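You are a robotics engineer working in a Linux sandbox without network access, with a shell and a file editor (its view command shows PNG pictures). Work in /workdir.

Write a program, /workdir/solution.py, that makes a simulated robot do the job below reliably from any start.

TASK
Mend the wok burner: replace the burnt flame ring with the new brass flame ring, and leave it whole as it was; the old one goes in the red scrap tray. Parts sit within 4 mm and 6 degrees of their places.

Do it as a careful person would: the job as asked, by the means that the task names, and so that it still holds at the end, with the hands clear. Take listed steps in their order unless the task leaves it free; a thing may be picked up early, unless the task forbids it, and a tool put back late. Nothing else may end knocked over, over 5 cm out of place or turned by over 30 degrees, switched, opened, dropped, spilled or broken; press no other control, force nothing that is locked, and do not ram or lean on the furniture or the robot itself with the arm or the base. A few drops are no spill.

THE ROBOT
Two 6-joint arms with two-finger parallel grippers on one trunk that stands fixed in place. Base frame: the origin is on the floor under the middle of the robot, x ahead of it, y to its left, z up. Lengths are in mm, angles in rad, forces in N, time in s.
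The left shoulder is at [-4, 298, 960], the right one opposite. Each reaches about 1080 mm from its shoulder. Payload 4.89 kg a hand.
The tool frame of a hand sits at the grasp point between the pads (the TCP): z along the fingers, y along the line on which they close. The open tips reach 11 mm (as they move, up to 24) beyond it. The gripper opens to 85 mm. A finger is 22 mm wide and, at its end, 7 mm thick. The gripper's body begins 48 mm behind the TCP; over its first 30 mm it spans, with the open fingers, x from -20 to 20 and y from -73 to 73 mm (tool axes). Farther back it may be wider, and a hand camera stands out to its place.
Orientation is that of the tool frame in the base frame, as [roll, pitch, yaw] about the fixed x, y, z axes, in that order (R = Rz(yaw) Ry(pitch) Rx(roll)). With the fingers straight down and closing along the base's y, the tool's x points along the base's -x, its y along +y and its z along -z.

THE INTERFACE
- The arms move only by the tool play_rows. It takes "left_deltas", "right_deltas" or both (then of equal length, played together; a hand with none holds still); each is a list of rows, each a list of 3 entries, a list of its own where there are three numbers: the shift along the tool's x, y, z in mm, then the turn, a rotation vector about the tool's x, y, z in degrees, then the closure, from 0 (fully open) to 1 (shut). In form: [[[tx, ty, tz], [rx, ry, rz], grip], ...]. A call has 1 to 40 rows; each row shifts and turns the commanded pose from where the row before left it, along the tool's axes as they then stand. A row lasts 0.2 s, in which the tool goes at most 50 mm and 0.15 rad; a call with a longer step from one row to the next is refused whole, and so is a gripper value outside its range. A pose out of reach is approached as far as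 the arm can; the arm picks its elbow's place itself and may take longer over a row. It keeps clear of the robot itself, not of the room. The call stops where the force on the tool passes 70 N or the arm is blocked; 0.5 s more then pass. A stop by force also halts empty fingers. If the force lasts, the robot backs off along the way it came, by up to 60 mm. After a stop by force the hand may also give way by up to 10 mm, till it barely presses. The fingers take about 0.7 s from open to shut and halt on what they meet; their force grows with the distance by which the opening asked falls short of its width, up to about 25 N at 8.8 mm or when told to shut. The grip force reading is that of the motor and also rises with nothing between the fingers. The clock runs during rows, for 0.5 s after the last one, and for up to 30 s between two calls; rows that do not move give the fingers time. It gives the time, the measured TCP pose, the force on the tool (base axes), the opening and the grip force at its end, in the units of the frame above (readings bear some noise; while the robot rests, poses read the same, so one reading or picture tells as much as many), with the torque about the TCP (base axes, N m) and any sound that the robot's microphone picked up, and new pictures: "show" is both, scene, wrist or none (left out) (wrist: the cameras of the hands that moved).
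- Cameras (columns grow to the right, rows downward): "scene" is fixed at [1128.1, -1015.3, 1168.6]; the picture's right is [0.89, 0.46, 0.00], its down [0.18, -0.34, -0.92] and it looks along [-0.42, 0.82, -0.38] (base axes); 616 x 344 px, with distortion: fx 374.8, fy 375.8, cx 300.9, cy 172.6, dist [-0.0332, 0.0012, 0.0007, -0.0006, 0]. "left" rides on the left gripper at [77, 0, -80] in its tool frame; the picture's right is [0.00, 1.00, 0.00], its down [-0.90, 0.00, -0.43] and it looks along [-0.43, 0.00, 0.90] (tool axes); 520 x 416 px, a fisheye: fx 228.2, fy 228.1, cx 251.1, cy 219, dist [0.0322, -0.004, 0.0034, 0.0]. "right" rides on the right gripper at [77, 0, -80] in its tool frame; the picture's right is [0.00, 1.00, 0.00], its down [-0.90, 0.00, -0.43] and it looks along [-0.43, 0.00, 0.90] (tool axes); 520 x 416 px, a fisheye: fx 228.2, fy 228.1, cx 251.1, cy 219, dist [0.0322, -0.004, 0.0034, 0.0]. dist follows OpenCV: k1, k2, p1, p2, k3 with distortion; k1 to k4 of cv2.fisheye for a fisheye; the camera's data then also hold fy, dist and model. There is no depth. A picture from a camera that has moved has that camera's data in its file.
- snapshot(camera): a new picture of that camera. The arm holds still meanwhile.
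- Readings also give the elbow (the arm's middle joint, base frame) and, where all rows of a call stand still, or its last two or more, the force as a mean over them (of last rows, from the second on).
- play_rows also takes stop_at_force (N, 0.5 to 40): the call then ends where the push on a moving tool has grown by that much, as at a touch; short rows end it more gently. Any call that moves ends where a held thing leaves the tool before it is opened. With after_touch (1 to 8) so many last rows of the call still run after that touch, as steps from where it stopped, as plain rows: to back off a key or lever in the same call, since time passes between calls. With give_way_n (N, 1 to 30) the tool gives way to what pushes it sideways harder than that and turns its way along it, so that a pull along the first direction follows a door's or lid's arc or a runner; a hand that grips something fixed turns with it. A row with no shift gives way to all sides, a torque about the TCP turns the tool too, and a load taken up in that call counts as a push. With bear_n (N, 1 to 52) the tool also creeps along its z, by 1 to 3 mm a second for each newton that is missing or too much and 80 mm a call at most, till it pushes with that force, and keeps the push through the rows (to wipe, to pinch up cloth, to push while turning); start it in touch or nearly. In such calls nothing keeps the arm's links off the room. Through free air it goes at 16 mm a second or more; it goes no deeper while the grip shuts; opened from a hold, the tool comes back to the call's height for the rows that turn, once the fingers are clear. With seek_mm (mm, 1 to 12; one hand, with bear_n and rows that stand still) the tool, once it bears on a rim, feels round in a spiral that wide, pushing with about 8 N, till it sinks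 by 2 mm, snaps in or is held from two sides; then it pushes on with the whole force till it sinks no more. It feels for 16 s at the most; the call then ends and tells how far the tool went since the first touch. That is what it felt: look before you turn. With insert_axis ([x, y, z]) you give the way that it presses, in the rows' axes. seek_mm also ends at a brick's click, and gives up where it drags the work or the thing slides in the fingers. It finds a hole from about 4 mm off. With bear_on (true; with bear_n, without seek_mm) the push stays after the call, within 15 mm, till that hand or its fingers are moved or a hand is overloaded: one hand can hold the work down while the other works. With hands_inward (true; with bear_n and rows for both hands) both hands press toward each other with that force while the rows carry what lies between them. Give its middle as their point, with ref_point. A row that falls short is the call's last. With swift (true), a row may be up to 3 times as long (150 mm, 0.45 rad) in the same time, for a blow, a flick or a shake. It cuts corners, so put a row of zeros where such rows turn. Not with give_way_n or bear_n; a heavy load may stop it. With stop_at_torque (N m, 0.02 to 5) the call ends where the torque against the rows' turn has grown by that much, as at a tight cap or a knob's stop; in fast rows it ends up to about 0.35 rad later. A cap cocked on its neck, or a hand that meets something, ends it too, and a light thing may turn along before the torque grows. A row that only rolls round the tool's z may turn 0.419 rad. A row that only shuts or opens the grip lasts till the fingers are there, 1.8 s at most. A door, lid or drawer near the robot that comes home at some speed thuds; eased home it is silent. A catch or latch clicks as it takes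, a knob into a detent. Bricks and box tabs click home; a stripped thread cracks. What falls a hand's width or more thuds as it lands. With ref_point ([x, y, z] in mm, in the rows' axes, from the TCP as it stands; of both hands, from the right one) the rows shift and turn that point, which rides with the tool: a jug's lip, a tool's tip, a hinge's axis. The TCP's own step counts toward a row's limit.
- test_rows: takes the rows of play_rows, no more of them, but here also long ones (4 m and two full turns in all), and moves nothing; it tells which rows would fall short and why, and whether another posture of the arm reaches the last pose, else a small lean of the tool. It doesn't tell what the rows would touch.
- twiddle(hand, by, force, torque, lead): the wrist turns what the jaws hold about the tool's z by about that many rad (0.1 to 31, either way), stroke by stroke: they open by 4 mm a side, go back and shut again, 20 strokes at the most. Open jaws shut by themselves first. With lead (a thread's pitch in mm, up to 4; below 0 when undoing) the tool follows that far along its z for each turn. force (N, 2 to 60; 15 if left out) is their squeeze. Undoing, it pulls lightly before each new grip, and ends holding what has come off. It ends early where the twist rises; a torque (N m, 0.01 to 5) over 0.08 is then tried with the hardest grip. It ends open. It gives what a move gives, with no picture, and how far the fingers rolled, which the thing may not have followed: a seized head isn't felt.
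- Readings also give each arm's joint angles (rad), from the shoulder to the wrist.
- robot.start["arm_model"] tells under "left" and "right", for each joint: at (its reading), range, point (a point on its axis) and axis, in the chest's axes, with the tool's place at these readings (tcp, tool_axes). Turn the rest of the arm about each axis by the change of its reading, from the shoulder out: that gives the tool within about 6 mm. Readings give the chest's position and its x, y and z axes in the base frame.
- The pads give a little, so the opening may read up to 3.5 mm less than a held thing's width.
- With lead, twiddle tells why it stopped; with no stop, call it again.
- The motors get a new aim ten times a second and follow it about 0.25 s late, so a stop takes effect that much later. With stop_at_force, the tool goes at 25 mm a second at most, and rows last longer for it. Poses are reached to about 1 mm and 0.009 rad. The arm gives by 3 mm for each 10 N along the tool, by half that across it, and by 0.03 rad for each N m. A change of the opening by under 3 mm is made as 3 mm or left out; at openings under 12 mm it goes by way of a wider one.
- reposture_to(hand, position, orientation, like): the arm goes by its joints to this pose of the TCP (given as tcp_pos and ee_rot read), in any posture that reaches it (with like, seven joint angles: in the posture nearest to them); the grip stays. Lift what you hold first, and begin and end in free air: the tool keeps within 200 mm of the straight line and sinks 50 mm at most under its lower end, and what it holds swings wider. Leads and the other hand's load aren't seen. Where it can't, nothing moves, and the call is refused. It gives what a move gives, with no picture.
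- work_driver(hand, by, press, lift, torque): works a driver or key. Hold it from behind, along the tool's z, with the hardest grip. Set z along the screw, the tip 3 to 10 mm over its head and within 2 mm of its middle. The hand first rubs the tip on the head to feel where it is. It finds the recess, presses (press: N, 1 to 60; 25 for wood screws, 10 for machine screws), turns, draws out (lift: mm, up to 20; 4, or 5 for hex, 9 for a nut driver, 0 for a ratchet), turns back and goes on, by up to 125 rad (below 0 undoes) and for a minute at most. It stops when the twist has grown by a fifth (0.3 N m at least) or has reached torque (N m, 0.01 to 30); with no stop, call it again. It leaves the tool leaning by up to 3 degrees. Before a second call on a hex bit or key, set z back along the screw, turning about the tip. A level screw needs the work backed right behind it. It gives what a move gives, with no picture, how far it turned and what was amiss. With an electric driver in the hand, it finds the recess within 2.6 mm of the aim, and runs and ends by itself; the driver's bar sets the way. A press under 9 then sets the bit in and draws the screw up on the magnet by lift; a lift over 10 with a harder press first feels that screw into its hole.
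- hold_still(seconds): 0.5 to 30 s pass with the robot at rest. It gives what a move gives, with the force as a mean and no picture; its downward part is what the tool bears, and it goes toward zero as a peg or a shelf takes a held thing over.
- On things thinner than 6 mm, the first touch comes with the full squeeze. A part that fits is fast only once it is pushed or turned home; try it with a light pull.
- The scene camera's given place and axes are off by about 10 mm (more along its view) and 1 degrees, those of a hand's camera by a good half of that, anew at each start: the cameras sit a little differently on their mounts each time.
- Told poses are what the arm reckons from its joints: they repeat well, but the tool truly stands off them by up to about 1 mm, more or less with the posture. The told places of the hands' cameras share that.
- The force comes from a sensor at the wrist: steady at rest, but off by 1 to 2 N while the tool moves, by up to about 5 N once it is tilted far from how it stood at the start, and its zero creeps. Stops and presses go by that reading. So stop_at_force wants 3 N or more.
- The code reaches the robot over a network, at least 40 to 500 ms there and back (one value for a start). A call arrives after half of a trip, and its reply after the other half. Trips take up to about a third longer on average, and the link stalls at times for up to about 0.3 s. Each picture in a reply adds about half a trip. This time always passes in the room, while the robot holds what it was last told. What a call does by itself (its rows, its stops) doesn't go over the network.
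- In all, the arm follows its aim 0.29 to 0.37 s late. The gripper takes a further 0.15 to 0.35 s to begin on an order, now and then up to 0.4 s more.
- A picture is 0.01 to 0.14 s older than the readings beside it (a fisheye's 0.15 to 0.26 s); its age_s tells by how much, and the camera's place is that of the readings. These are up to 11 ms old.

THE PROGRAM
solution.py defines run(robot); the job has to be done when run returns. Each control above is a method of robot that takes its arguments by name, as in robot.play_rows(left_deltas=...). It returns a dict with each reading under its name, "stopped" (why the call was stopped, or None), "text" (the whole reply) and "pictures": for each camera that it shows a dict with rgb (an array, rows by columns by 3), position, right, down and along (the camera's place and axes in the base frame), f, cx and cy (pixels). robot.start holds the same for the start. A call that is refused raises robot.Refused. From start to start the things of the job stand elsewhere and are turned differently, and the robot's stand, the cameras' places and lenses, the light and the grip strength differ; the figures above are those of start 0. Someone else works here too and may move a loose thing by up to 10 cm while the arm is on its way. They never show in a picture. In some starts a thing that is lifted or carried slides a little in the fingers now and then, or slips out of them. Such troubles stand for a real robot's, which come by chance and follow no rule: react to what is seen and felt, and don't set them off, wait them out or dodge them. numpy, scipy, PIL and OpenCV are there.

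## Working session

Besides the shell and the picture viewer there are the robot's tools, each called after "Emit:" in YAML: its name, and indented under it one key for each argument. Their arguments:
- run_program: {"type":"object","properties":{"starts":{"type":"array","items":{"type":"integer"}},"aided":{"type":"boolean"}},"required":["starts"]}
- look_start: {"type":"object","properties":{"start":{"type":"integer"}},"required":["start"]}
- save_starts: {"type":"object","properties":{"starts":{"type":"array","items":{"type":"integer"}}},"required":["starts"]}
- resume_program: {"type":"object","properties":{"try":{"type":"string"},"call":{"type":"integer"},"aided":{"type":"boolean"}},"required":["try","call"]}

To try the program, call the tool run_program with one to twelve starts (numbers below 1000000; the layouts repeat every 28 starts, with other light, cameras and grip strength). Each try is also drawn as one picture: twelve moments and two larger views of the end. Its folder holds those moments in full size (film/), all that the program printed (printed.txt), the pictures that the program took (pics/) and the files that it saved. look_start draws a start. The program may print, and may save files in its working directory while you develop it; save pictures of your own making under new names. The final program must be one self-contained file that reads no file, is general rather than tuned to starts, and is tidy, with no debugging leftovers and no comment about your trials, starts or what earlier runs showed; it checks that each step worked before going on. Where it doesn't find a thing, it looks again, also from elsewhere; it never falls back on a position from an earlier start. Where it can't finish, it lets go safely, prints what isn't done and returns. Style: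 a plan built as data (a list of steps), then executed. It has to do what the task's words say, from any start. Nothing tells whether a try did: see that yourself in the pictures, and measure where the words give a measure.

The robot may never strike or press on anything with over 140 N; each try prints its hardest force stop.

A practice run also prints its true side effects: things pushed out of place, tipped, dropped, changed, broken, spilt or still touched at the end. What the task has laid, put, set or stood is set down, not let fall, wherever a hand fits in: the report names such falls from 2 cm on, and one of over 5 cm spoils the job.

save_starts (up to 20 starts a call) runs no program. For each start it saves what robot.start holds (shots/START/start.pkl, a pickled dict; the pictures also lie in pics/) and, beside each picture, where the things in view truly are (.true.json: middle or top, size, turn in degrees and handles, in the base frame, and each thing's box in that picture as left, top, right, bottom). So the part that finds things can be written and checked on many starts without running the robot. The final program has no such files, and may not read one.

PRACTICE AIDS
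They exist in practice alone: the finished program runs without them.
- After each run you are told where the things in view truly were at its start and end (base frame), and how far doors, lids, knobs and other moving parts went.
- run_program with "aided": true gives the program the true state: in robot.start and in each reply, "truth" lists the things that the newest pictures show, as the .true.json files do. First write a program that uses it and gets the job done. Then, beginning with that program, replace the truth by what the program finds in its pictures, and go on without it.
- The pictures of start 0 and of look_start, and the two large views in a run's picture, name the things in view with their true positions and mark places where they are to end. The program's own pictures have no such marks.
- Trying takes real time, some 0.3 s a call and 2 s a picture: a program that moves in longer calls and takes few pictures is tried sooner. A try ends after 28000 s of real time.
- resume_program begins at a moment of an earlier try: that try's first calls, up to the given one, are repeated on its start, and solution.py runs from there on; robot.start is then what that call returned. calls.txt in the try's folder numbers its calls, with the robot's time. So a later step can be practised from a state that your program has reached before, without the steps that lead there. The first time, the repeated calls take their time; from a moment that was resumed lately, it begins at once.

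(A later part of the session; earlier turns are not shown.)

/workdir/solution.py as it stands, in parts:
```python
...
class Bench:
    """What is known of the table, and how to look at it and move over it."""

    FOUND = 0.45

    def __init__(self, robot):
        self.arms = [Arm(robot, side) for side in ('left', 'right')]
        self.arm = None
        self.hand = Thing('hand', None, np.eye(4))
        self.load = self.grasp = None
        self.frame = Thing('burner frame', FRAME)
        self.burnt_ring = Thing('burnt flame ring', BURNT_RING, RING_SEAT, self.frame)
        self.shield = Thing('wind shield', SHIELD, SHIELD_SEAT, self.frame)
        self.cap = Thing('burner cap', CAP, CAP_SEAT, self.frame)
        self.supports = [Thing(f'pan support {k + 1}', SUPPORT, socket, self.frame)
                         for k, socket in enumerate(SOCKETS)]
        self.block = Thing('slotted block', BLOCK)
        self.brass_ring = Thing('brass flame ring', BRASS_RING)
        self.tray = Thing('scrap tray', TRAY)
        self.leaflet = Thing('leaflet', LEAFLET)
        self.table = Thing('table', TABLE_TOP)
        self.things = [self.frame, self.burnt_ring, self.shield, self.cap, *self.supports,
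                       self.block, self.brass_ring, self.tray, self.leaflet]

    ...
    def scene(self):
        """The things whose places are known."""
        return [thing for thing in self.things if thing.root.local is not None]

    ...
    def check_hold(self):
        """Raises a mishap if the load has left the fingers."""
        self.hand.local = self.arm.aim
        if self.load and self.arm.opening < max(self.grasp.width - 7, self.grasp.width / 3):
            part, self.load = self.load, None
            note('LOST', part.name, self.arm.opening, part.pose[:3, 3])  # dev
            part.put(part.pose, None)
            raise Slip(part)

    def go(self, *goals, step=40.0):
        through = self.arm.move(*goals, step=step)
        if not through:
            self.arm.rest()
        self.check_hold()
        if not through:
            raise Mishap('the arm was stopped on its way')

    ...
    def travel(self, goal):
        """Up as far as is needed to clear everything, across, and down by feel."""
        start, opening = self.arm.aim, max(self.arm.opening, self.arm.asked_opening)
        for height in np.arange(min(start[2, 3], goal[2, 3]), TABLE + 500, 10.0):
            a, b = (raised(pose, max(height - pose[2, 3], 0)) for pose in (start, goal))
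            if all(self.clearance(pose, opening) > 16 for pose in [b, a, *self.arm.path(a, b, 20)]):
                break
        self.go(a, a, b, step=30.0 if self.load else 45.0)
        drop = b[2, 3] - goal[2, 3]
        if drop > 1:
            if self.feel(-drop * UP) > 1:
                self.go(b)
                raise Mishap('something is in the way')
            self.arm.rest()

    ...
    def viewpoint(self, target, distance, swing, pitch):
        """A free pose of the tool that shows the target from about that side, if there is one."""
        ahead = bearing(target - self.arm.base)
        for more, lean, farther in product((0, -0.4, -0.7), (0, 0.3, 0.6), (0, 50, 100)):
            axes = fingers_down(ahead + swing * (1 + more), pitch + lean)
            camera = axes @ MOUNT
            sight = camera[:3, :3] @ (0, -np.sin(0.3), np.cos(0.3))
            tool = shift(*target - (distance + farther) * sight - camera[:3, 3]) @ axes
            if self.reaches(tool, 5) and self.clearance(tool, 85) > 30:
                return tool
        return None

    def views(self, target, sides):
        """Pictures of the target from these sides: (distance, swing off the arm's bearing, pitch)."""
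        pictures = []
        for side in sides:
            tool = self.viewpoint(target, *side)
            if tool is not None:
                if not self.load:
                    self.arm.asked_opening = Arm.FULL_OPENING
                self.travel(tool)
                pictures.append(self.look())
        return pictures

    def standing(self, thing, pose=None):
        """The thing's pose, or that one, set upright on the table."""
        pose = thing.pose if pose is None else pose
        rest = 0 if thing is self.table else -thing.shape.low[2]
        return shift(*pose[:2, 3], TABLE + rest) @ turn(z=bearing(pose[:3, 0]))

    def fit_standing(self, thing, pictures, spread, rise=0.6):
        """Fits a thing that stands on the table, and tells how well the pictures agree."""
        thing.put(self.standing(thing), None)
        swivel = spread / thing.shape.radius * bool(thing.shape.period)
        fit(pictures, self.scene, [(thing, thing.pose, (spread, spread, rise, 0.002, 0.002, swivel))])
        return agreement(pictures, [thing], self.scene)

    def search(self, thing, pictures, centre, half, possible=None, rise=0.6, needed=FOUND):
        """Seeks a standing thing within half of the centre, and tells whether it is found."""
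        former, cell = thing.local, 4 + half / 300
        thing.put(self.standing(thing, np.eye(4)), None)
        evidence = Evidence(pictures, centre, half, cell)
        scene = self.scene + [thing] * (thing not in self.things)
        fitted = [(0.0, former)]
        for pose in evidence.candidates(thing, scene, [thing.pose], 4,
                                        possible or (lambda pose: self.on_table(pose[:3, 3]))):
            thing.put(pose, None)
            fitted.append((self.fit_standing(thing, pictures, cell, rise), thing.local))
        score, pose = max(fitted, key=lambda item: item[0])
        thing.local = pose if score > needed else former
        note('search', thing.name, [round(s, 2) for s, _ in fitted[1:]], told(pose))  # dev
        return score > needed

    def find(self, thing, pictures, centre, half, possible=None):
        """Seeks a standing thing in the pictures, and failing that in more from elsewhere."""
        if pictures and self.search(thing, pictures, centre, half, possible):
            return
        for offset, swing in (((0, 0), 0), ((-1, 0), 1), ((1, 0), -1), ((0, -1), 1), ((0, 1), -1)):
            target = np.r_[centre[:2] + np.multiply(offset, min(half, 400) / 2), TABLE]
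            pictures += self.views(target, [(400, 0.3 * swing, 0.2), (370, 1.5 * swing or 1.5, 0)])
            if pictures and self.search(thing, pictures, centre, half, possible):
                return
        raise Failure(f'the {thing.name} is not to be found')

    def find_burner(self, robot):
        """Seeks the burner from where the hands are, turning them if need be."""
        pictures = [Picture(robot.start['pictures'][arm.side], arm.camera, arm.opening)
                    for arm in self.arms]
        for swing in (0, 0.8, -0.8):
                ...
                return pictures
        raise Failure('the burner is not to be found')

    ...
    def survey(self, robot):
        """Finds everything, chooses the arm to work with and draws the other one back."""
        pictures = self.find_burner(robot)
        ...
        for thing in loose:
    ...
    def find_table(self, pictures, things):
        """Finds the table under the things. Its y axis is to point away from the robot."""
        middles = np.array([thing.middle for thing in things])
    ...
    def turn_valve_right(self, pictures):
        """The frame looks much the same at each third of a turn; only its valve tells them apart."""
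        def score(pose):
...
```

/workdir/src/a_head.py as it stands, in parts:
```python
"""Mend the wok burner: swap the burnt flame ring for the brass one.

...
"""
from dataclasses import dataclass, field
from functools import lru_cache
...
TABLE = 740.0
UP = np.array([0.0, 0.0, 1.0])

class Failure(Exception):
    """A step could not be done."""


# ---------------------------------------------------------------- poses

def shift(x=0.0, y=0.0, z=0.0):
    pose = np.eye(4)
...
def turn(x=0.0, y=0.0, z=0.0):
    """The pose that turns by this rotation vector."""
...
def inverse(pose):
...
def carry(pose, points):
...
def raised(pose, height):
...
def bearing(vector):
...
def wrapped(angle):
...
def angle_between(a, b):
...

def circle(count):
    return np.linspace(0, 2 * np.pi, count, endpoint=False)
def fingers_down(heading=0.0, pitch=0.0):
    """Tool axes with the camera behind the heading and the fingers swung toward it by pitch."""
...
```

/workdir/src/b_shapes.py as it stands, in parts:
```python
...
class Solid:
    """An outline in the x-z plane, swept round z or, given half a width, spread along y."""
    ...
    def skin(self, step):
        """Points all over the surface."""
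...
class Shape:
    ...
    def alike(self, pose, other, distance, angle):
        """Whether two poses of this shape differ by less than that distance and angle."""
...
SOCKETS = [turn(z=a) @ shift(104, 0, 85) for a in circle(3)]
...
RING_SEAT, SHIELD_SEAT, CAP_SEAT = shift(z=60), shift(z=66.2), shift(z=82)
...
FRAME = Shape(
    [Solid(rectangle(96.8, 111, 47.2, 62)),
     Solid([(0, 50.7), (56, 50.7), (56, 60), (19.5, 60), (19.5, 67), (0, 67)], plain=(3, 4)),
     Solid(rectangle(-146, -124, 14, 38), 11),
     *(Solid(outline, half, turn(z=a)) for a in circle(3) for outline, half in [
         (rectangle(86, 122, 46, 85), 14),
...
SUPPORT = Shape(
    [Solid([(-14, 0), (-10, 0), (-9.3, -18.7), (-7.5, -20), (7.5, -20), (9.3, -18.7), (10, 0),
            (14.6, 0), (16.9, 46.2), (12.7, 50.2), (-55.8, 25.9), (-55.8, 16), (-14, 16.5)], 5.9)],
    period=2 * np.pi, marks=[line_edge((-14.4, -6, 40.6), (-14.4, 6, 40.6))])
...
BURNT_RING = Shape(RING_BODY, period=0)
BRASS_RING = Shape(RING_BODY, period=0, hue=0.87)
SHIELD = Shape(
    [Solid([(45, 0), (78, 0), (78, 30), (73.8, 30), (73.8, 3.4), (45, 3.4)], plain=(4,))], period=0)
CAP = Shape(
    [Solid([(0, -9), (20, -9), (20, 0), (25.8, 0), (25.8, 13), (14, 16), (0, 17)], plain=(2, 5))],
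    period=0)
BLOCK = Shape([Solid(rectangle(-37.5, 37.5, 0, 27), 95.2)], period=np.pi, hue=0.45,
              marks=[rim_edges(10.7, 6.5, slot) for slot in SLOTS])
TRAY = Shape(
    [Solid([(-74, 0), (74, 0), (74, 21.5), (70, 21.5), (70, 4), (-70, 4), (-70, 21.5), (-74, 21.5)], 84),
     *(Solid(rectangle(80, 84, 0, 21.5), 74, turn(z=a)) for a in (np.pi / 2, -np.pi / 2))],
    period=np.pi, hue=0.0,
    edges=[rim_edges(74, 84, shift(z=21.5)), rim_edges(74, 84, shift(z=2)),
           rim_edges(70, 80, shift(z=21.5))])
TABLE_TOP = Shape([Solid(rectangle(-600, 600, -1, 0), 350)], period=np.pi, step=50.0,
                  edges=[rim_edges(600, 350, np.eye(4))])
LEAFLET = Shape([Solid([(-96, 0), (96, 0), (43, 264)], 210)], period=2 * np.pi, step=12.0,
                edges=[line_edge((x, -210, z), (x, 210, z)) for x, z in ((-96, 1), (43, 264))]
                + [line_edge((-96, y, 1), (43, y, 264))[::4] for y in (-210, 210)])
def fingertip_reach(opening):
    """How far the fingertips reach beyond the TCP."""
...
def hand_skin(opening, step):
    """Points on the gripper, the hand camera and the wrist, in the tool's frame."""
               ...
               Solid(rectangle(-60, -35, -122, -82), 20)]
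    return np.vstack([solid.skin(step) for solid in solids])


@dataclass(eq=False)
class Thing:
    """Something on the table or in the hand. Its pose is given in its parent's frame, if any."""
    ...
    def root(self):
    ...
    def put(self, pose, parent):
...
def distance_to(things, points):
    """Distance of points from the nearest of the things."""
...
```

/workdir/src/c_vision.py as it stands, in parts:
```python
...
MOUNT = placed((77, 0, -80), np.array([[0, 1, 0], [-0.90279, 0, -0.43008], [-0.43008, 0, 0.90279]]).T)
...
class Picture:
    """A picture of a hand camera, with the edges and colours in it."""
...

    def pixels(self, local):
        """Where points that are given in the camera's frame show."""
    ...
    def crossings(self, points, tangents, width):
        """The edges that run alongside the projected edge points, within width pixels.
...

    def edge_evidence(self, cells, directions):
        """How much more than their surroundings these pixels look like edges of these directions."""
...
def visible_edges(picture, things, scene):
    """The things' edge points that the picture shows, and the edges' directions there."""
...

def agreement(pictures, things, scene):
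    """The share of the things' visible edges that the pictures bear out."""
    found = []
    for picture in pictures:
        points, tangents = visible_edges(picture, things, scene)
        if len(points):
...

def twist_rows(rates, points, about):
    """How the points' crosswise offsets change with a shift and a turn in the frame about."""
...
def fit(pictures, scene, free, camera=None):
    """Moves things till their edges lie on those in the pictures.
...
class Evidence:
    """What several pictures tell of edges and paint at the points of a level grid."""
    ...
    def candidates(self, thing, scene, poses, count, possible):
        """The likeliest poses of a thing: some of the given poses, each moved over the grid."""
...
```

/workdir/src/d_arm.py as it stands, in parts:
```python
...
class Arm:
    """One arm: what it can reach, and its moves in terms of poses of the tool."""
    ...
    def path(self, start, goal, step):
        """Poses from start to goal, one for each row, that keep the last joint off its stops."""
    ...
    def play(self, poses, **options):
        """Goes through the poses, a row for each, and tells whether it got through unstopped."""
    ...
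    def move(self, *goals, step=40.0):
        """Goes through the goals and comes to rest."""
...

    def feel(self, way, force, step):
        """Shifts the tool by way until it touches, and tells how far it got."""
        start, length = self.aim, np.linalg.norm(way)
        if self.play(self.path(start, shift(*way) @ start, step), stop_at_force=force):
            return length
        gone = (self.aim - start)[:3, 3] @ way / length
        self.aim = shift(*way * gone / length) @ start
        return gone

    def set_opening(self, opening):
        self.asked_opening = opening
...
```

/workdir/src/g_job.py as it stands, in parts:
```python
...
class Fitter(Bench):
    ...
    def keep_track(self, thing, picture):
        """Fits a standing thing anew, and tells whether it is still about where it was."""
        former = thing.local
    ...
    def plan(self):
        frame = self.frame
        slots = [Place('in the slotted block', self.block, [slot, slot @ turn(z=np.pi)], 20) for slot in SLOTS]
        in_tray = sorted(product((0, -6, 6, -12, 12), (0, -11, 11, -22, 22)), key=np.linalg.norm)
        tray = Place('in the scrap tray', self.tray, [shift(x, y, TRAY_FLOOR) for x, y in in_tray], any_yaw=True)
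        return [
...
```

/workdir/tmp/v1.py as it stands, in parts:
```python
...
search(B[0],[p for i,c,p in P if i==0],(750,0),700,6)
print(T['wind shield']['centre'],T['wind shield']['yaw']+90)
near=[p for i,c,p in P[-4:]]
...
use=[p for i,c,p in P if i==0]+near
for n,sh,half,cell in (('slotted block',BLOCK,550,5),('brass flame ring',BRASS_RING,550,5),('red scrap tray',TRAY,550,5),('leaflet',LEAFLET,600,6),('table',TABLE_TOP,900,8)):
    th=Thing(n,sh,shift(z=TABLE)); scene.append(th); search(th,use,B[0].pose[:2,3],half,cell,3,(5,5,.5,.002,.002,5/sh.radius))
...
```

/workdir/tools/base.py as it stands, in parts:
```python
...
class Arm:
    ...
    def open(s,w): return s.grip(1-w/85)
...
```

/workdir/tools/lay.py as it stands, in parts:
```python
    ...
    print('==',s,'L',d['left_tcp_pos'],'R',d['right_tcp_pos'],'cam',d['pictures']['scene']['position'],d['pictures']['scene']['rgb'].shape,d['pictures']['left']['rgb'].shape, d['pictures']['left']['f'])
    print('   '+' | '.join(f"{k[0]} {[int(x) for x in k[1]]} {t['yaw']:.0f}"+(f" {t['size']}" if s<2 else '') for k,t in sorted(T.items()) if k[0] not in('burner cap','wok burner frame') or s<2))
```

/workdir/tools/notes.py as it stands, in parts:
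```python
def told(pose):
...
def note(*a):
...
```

View /workdir/tmp/a.png

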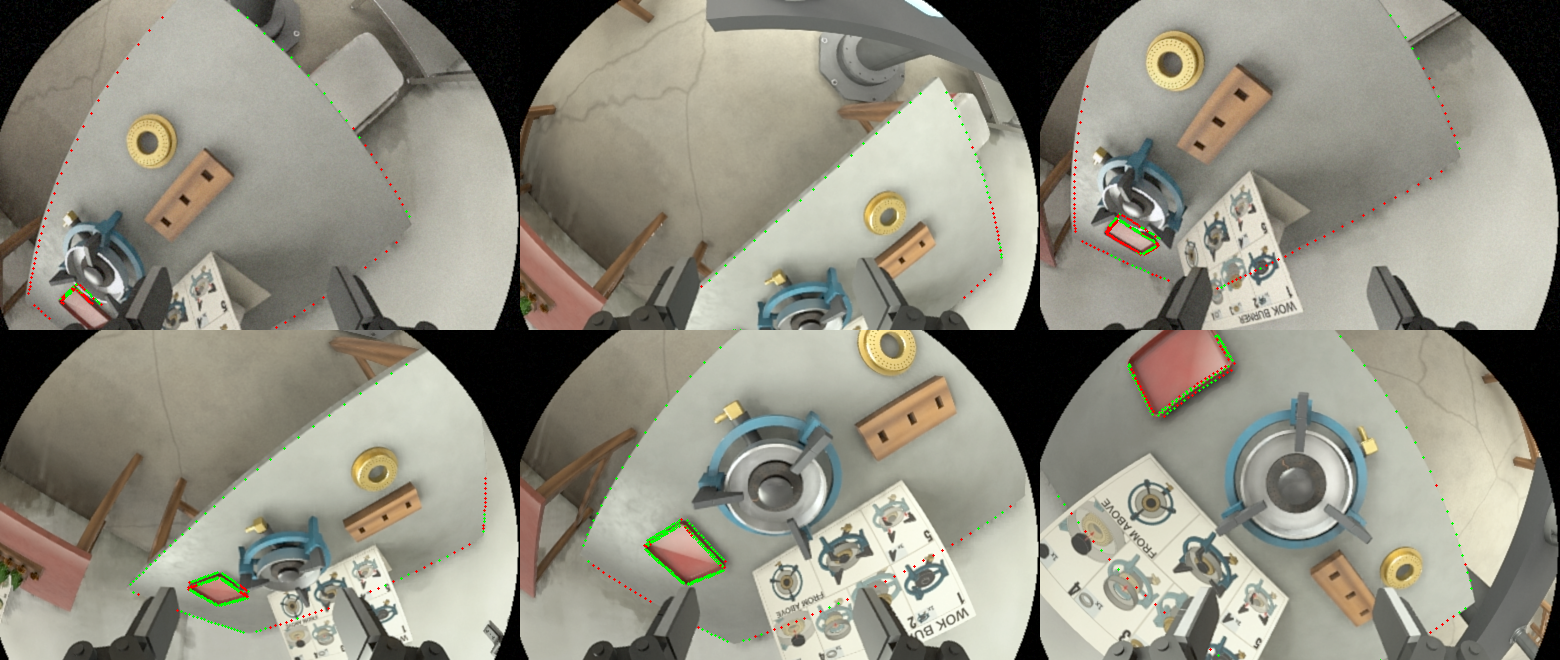

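```bash
cd /workdir && python - <<'E'
import re
p='src/b_shapes.py'; s=open(p).read()
s=s.replace("""    return np.vstack([solid.skin(step) for solid in solids])


@dataclass""","""    wrist = Solid([(0, -320), (70, -320), (70, -200), (0, -200)])
    return np.vstack([*(solid.skin(step) for solid in solids), wrist.skin(20.0)])


@dataclass""")
open(p,'w').write(s)

p='src/c_vision.py'; s=open(p).read()
s=s.replace("""    def pixels(self, local):""",'''    def from_hand(self):
        """The same picture with its place given in the tool's frame."""
        picture = copy(self)
        picture.tool = np.eye(4)
        return picture

    def pixels(self, local):''')
s=s.replace("""    def edge_evidence(self""",'''    def bears_out(self, points, tangents):
        """For each edge point, from 0 to 1, how well the picture shows an edge just there."""
        if not len(points):
            return np.zeros(0)
        _, offsets, strengths = self.crossings(points, tangents, 3)
        return (strengths * np.exp(-0.5 * offsets ** 2)).max(1)

    def edge_evidence(self''')
old=s[s.index("    found = []\n    for picture in pictures:\n        points, tangents = visible_edges(picture, things"):s.index("def twist_rows")]
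s=s.replace(old,'''    found = [picture.bears_out(*visible_edges(picture, things, scene)) for picture in pictures]
    return sum(map(np.sum, found)) / (sum(map(len, found)) + 5)


''')
open(p,'w').write(s)
p='src/a_head.py'; s=open(p).read()
s=s.replace("from dataclasses","from copy import copy\nfrom dataclasses")
s=s.replace('''class Failure(Exception):
    """A step could not be done."""
''','''class Failure(Exception):
    """A step cannot be done."""


class Mishap(Exception):
    """Something went otherwise than planned; the step can be tried again."""
''')
s=s.replace('''def circle(count):''','''def tilt(pose):
    return angle_between(pose[:3, 2], UP)


def circle(count):''')
open(p,'w').write(s)
E
cat > src/e_grasps.py <<'E'


# ---------------------------------------------------------------- grasps, places and steps

@dataclass(eq=False)
class Grasp:
    """The tool's pose in a part's frame, the opening to come with and the part's width there.

    Grasps of one kind differ only by a turn about a round part's axis.
    """

    pose: np.ndarray
    opening: int
    width: float
    cost: float
    kind: tuple


def wall_grasps(radius, top, lowest, opening, width, pitches):
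    """One finger inside a round wall and one outside, their lowest corners at that height."""
    for azimuth, side, pitch in product(circle(24), (-1, 1), pitches):
        height = lowest + fingertip_reach(width) * np.cos(pitch) + 11 * abs(np.sin(pitch))
        pose = (turn(z=azimuth) @ shift(radius - 1.3 * abs(pitch), 0, top)
                @ fingers_down(side * np.pi / 2, pitch) @ shift(z=(top - height) / np.cos(pitch)))
        yield Grasp(pose, opening, width, 4 * abs(pitch), (side, pitch))


def cap_grasps():
    """Across the cap's rim."""
    for heading, pitch in product(circle(24), (0, 0.25, -0.25)):
        height = 1.7 + fingertip_reach(51.6) * np.cos(pitch) + 11 * abs(np.sin(pitch))
        yield Grasp(shift(z=height) @ fingers_down(heading, pitch), 72, 51.6, 4 * abs(pitch), (pitch,))


def support_grasps():
    """By the faces or, for a support that lies flat, from the arm's tip to the outer edge."""
    for heading, pitch in product((np.pi, 0), wrapped(circle(40))):
        pose = shift(-5, 0, 24) @ fingers_down(heading, pitch) @ shift(z=-9)
        yield Grasp(pose, 34, 12.0, 2 * abs(pitch) + 1.5 * (heading == 0), (heading, pitch))
    for heading, side, pitch in product((np.pi / 2, -np.pi / 2), (-1, 1), (0.7, 0.85, np.pi / 2)):
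        axes = fingers_down(heading, side * pitch)
        tips = -20.2, np.sign(axes[1, 2]) * (4.0 - 11 * np.cos(pitch)), 21 - 11 * np.cos(pitch)
        pose = shift(*tips) @ axes @ shift(z=-fingertip_reach(71.5))
        yield Grasp(pose, 85, 71.5, 7.0, (heading, side, pitch))


@lru_cache(maxsize=None)
def grasps_of(shape):
    """The ways to hold a part of this shape, best first."""
    if shape is SUPPORT:
        grasps = support_grasps()
    elif shape is CAP:
        grasps = cap_grasps()
    elif shape is SHIELD:
        grasps = wall_grasps(75.5, 30, 8, 26, 4.9, (0, 0.25, -0.25))
    else:
        grasps = wall_grasps(31.1, 22, 8, 42, 25.5, (0, 0.15, 0.3, 0.45, 0.6, 0.75))
    return sorted(grasps, key=lambda grasp: grasp.cost)


def rests_of(shape):
    """The poses in which a part lies steady on the table."""
    turns = [np.eye(4), turn(x=np.pi)]
    if shape is SUPPORT:
        turns = [turn(y=-0.64), turn(y=1.52), turn(x=np.pi / 2), turn(x=-np.pi / 2), turn(y=-2.8)]
    centred = [axes @ shift(*-shape.middle) for axes in turns]
    return [raised(pose, TABLE - carry(pose, shape.skin)[:, 2].min()) for pose in centred]


def backed(tool, distance):
    """The tool drawn back along its pads, as nearly upward as they allow."""
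    way = UP - tool[:3, 1] * tool[2, 1]
    return shift(*way * distance / np.linalg.norm(way)) @ tool


@dataclass(eq=False)
class Place:
    """Poses for a part, best first, in the frame of the thing that takes it (or else the base's).

    depth is how far the part sinks into a fitting place; any_yaw lets it stand turned any way.
    """

    name: str
    on: Thing
    poses: list
    depth: float = 0.0
    any_yaw: bool = False

    def in_base(self, pose):
        return pose if self.on is None else self.on.pose @ pose

    def holds(self, part):
        slack = 3.5 if self.depth else 15.0
        return any(part.shape.alike(self.in_base(pose), part.pose, slack, 0.09) for pose in self.poses)


@dataclass
class Step:
    """Bring a part to a place; without one, set it aside on the table."""

    part: Thing
    place: Place = None

    def __str__(self):
        return f'put the {self.part.name} {self.place.name if self.place else "aside"}'
E
cat > src/f_cell.py <<'E'


# ---------------------------------------------------------------- the work table

class Bench:
    """What is known of the table, and how to look at it and move over it."""

    FOUND = 0.45

    def __init__(self, robot):
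        self.robot = robot
        self.arms = [Arm(robot, side) for side in ('left', 'right')]
        self.arm = None
        self.hand = Thing('hand', None, np.eye(4))
        self.load = self.grasp = self.lost = None
        self.frame = Thing('burner frame', FRAME)
        self.burnt_ring = Thing('burnt flame ring', BURNT_RING, RING_SEAT, self.frame)
        self.shield = Thing('wind shield', SHIELD, SHIELD_SEAT, self.frame)
        self.cap = Thing('burner cap', CAP, CAP_SEAT, self.frame)
        self.supports = [Thing(f'pan support {k + 1}', SUPPORT, socket, self.frame)
                         for k, socket in enumerate(SOCKETS)]
        self.block = Thing('slotted block', BLOCK)
        self.brass_ring = Thing('brass flame ring', BRASS_RING)
        self.tray = Thing('scrap tray', TRAY)
        self.leaflet = Thing('leaflet', LEAFLET)
        self.table = Thing('table', TABLE_TOP)
        self.things = [self.frame, self.burnt_ring, self.shield, self.cap, *self.supports,
                       self.block, self.brass_ring, self.tray, self.leaflet]

    @property
    def scene(self):
        """The things whose places are known."""
        return [thing for thing in self.things if thing.root.local is not None]

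    def on_table(self, point, margin=0.0):
        if self.table.local is None:
            return True
        local = carry(inverse(self.table.pose), point)
        return bool(np.all(abs(local[:2]) < TABLE_TOP.high[:2] - margin))

    # -- moving

    def reaches(self, tool, spare=0.0):
        """Whether the arm gets there from above, and stays well off the wall behind the table."""
        if self.table.local is not None:
            wrist_line = carry(inverse(self.table.pose) @ tool, [(0, 0, 0), (0, 0, -242)])
            if wrist_line[:, 1].max() > TABLE_TOP.high[1] - 170 - spare:
                return False
        return tilt(tool) > np.pi - 1.0 + spare / 100 and self.arm.reaches(tool, spare)

    def clearance(self, tool, opening, ignoring=None, step=6.0):
        """The room round the hand, and round its load (were it to slide) unless that is ignored."""
        points = carry(tool, hand_skin(int(np.clip(opening, 0, 85)), step))
        if self.load not in (None, ignoring):
            load = carry(tool @ self.load.local, self.load.shape.skin)
            points = np.vstack([points, load, load - 20 * UP])
        others = [thing for thing in self.scene if thing not in (self.load, ignoring)]
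        return min(distance_to(others, points).min(), points[:, 2].min() - TABLE)

    def check_hold(self):
        """Raises a mishap if the load has left the fingers."""
        self.hand.local = self.arm.aim
        if self.load and self.arm.opening < max(self.grasp.width - 9, self.grasp.width / 3):
            self.lost, self.load = self.load, None
            note('LOST', self.lost.name, self.arm.opening, self.lost.pose[:3, 3])  # dev
            self.lost.put(self.lost.pose, self.table)
            raise Mishap(f'the {self.lost.name} slipped from the fingers')

    def go(self, *goals, step=40.0):
        through = self.arm.move(*goals, step=step)
        if not through:
            self.arm.rest()
        self.check_hold()
        if not through:
            raise Mishap('the arm was stopped on its way')

    def feel(self, goal, force=6.0, step=5.0):
        """Goes straight toward the goal till the hand touches; tells how much of the way is left."""
        left = self.arm.feel(goal[:3, 3] - self.arm.aim[:3, 3], force, step)
        self.check_hold()
        return left

    def travel(self, goal):
        """Up as far as is needed to clear everything, across, and down by feel."""
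        start, opening = self.arm.aim, max(self.arm.opening, self.arm.asked_opening)
        lowest = min(start[2, 3], goal[2, 3])
        if np.linalg.norm((goal - start)[:2, 3]) > 60:
            lowest = max(lowest, TABLE + 125)
        for height in np.arange(lowest, TABLE + 500, 10.0):
            a, b = (raised(pose, max(height - pose[2, 3], 0)) for pose in (start, goal))
            if all(self.clearance(pose, opening) > 16 for pose in [b, a, *self.arm.path(a, b, 20)]):
                break
        self.go(a, a, b, step=30.0 if self.load else 45.0)
        if b[2, 3] > goal[2, 3] + 1:
            if self.feel(raised(self.arm.aim, goal[2, 3] - b[2, 3])) > 1:
                raise Mishap('something is in the way')
            self.arm.rest()

    # -- looking

    def look(self):
        picture = self.arm.look()
        self.hand.local = picture.tool
        return picture

    def viewpoint(self, target, distance, swing, pitch):
        """A free pose of the tool that shows the target from about that side, if there is one."""
        ahead = bearing(target - self.arm.base)
        for more, lean, farther in product((0, -0.4, -0.7), (0, 0.3, 0.6), (0, 50, 100)):
            axes = fingers_down(ahead + swing * (1 + more), pitch + lean)
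            camera = axes @ MOUNT
            sight = camera[:3, :3] @ (0, -np.sin(0.3), np.cos(0.3))
            tool = shift(*target - (distance + farther) * sight - camera[:3, 3]) @ axes
            if self.reaches(tool, 5) and self.clearance(tool, 85) > 30:
                return tool
        return None

    def views(self, target, sides):
        """Pictures of the target from these sides: (distance, swing off the arm's bearing, pitch)."""
        pictures = []
        for side in sides:
            tool = self.viewpoint(target, *side)
            if tool is not None:
                if not self.load:
                    self.arm.asked_opening = Arm.FULL_OPENING
                self.travel(tool)
                pictures.append(self.look())
        return pictures

    def standing(self, thing, pose=None):
        """The thing's pose, or that one, set upright on the table."""
        pose = thing.pose if pose is None else pose
        rest = 0 if thing is self.table else -thing.shape.low[2]
        return shift(*pose[:2, 3], TABLE + rest) @ turn(z=bearing(pose[:3, 0]))

    def fit_standing(self, thing, pictures, spread, rise=0.6):
        """Fits a thing that stands on the table, and tells how well the pictures agree."""
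        thing.put(self.standing(thing), None)
        swivel = spread / thing.shape.radius * bool(thing.shape.period)
        fit(pictures, self.scene, [(thing, thing.pose, (spread, spread, rise, 0.002, 0.002, swivel))])
        return agreement(pictures, [thing], self.scene)

    def search(self, thing, pictures, centre, half, possible=None, rise=0.6, needed=FOUND):
        """Seeks a standing thing within half of the centre, and tells whether it is found."""
        former, cell = thing.local, 4 + half / 300
        thing.put(self.standing(thing, np.eye(4)), None)
        evidence = Evidence(pictures, centre, half, cell)
        scene = self.scene + [thing] * (thing not in self.things)
        fitted = [(0.0, former)]
        for pose in evidence.candidates(thing, scene, [thing.pose], 4,
                                        possible or (lambda pose: self.on_table(pose[:3, 3]))):
            thing.put(pose, None)
            fitted.append((self.fit_standing(thing, pictures, cell, rise), thing.local))
        score, pose = max(fitted, key=lambda item: item[0])
        thing.local = pose if score > needed else former
        note('search', thing.name, [round(s, 2) for s, _ in fitted[1:]], told(pose))  # dev
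        return score > needed

    def find(self, thing, pictures, centre, half, **options):
        """Seeks a standing thing in the pictures, and failing that in more from elsewhere."""
        if pictures and self.search(thing, pictures, centre, half, **options):
            return
        for offset, swing in (((0, 0), 0), ((-1, 0), 1), ((1, 0), -1), ((0, -1), 1), ((0, 1), -1)):
            target = np.r_[centre[:2] + np.multiply(offset, min(half, 400) / 2), TABLE]
            fresh = self.views(target, [(400, 0.3 * swing, 0.2), (370, 1.5 * swing or 1.5, 0)])
            pictures += fresh
            if fresh and self.search(thing, fresh, centre, half, **options):
                return
        raise Failure(f'the {thing.name} is not to be found')

    def keep_track(self, thing, pictures):
        """Fits a standing thing anew, and tells whether it is still about where it was."""
        if thing in (None, self.table):
            return True
        former = thing.local
        score = self.fit_standing(thing, pictures, 2.5)
        note('track', thing.name, round(score, 2), told(inverse(former) @ thing.pose))  # dev
        if score < self.FOUND:
            thing.local = former
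            if not self.search(thing, pictures, thing.middle, 130):
                self.find(thing, [], thing.middle, 200)
        return thing.shape.alike(former, thing.local, 5.0, 0.05)

    def review(self, pictures):
        """Brings the places of all standing things up to date, as far as the pictures show them."""
        for thing in self.scene:
            if thing.parent is None:
                former = thing.local
                if self.fit_standing(thing, pictures, 2.5) < self.FOUND:
                    thing.local = former
                    self.search(thing, pictures, thing.middle, 130)

    # -- the first look round

    def find_burner(self):
        """Seeks the burner from where the hands are, turning them if need be."""
        pictures = [Picture(self.robot.start['pictures'][arm.side], arm.camera, arm.opening)
                    for arm in self.arms]
        for swing in (0, 0.8, -0.8):
            for arm in self.arms:
                arm.move(shift(*arm.aim[:3, 3]) @ fingers_down(swing * -arm.outward, 0.45))
                pictures.append(arm.look())
            if self.search(self.frame, pictures, (750, 0), 700, rise=3.0, needed=0.33):
                return pictures
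        raise Failure('the burner is not to be found')

    def calibrate(self, arm, pictures, things, spread=4.0):
        """Measures how an arm's camera sits on its hand, together with the things' places."""
        for thing in things:
            thing.put(self.standing(thing), None)
        free = [(thing, thing.pose, (spread, spread, 0.3, 0.001, 0.001, spread / thing.shape.radius))
                for thing in things]
        fit([picture for picture in pictures if picture.camera is arm.camera], self.scene, free, arm.camera)
        note('mount', told(inverse(MOUNT) @ arm.camera.mount), [told(t.pose) for t in things])  # dev

    def survey(self):
        """Finds everything, chooses the arm to work with and draws the other one back."""
        pictures = self.find_burner()
        burner = self.frame.middle
        self.arm, idle = sorted(self.arms, key=lambda arm: np.linalg.norm(arm.base - burner))
        idle.move(shift(*idle.base + (350, 0, 190)) @ fingers_down())
        pictures += self.views(burner, [(400, 0, 0.3), (370, 1.6, 0)])
        self.calibrate(self.arm, pictures, [self.frame])
        self.calibrate(idle, pictures, [self.frame], 0.1)
        work = [self.frame, self.block, self.brass_ring, self.tray]
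        for thing in work[1:]:
            self.find(thing, pictures, burner, 520)
        self.calibrate(self.arm, pictures, work)
        self.calibrate(idle, pictures, work, 0.1)
        self.search(self.leaflet, pictures, burner, 560)
        self.find_table(pictures, work)
        pictures += self.views(burner + 30 * UP, [(220, 2.6, 0), (200, 0.4, 0.2), (230, -1.6, 0.1)])
        self.calibrate(self.arm, pictures, work)
        self.turn_valve_right(pictures[-5:])
        if not self.keep_track(self.frame, pictures[-3:]):
            self.turn_valve_right(self.views(self.frame.middle, [(300, 0, 0.2), (300, 1.6, 0)]))

    def find_table(self, pictures, things):
        """Finds the table under the things. Its y axis is to point away from the robot."""
        def under_all(pose):
            return np.all(abs(carry(inverse(pose), middles)[:, :2]) < TABLE_TOP.high[:2] - 30)

        middles = np.array([thing.middle for thing in things])
        self.find(self.table, pictures, middles.mean(0), 420, possible=under_all, needed=0.4)
        if inverse(self.table.pose)[1, 3] > 0:
            self.table.local = self.table.pose @ turn(z=np.pi)

    def turn_valve_right(self, pictures):
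        """The frame looks much the same at each third of a turn; only its valve tells them apart."""
        def score(pose):
            self.frame.local = pose
            return agreement(pictures, [self.frame], self.scene)

        self.frame.local = max([self.frame.pose @ turn(z=a) for a in circle(3)], key=score)
E
python - <<'E'
p='/workdir/src/d_arm.py'; s=open(p).read()
old=s[s.index("    def feel("):s.index("    def set_opening")]
s=s.replace(old,'''    def feel(self, way, force, step):
        """Shifts the tool by way until it touches, and tells how much of the way is left."""
        start, length = self.aim, np.linalg.norm(way)
        if self.play(self.path(start, shift(*way) @ start, step), stop_at_force=force):
            return 0.0
        gone = (self.aim - start)[:3, 3] @ way / length
        self.aim = shift(*way * gone / length) @ start
        return length - gone

''')
open(p,'w').write(s)
E
```

```text
(no output)
```

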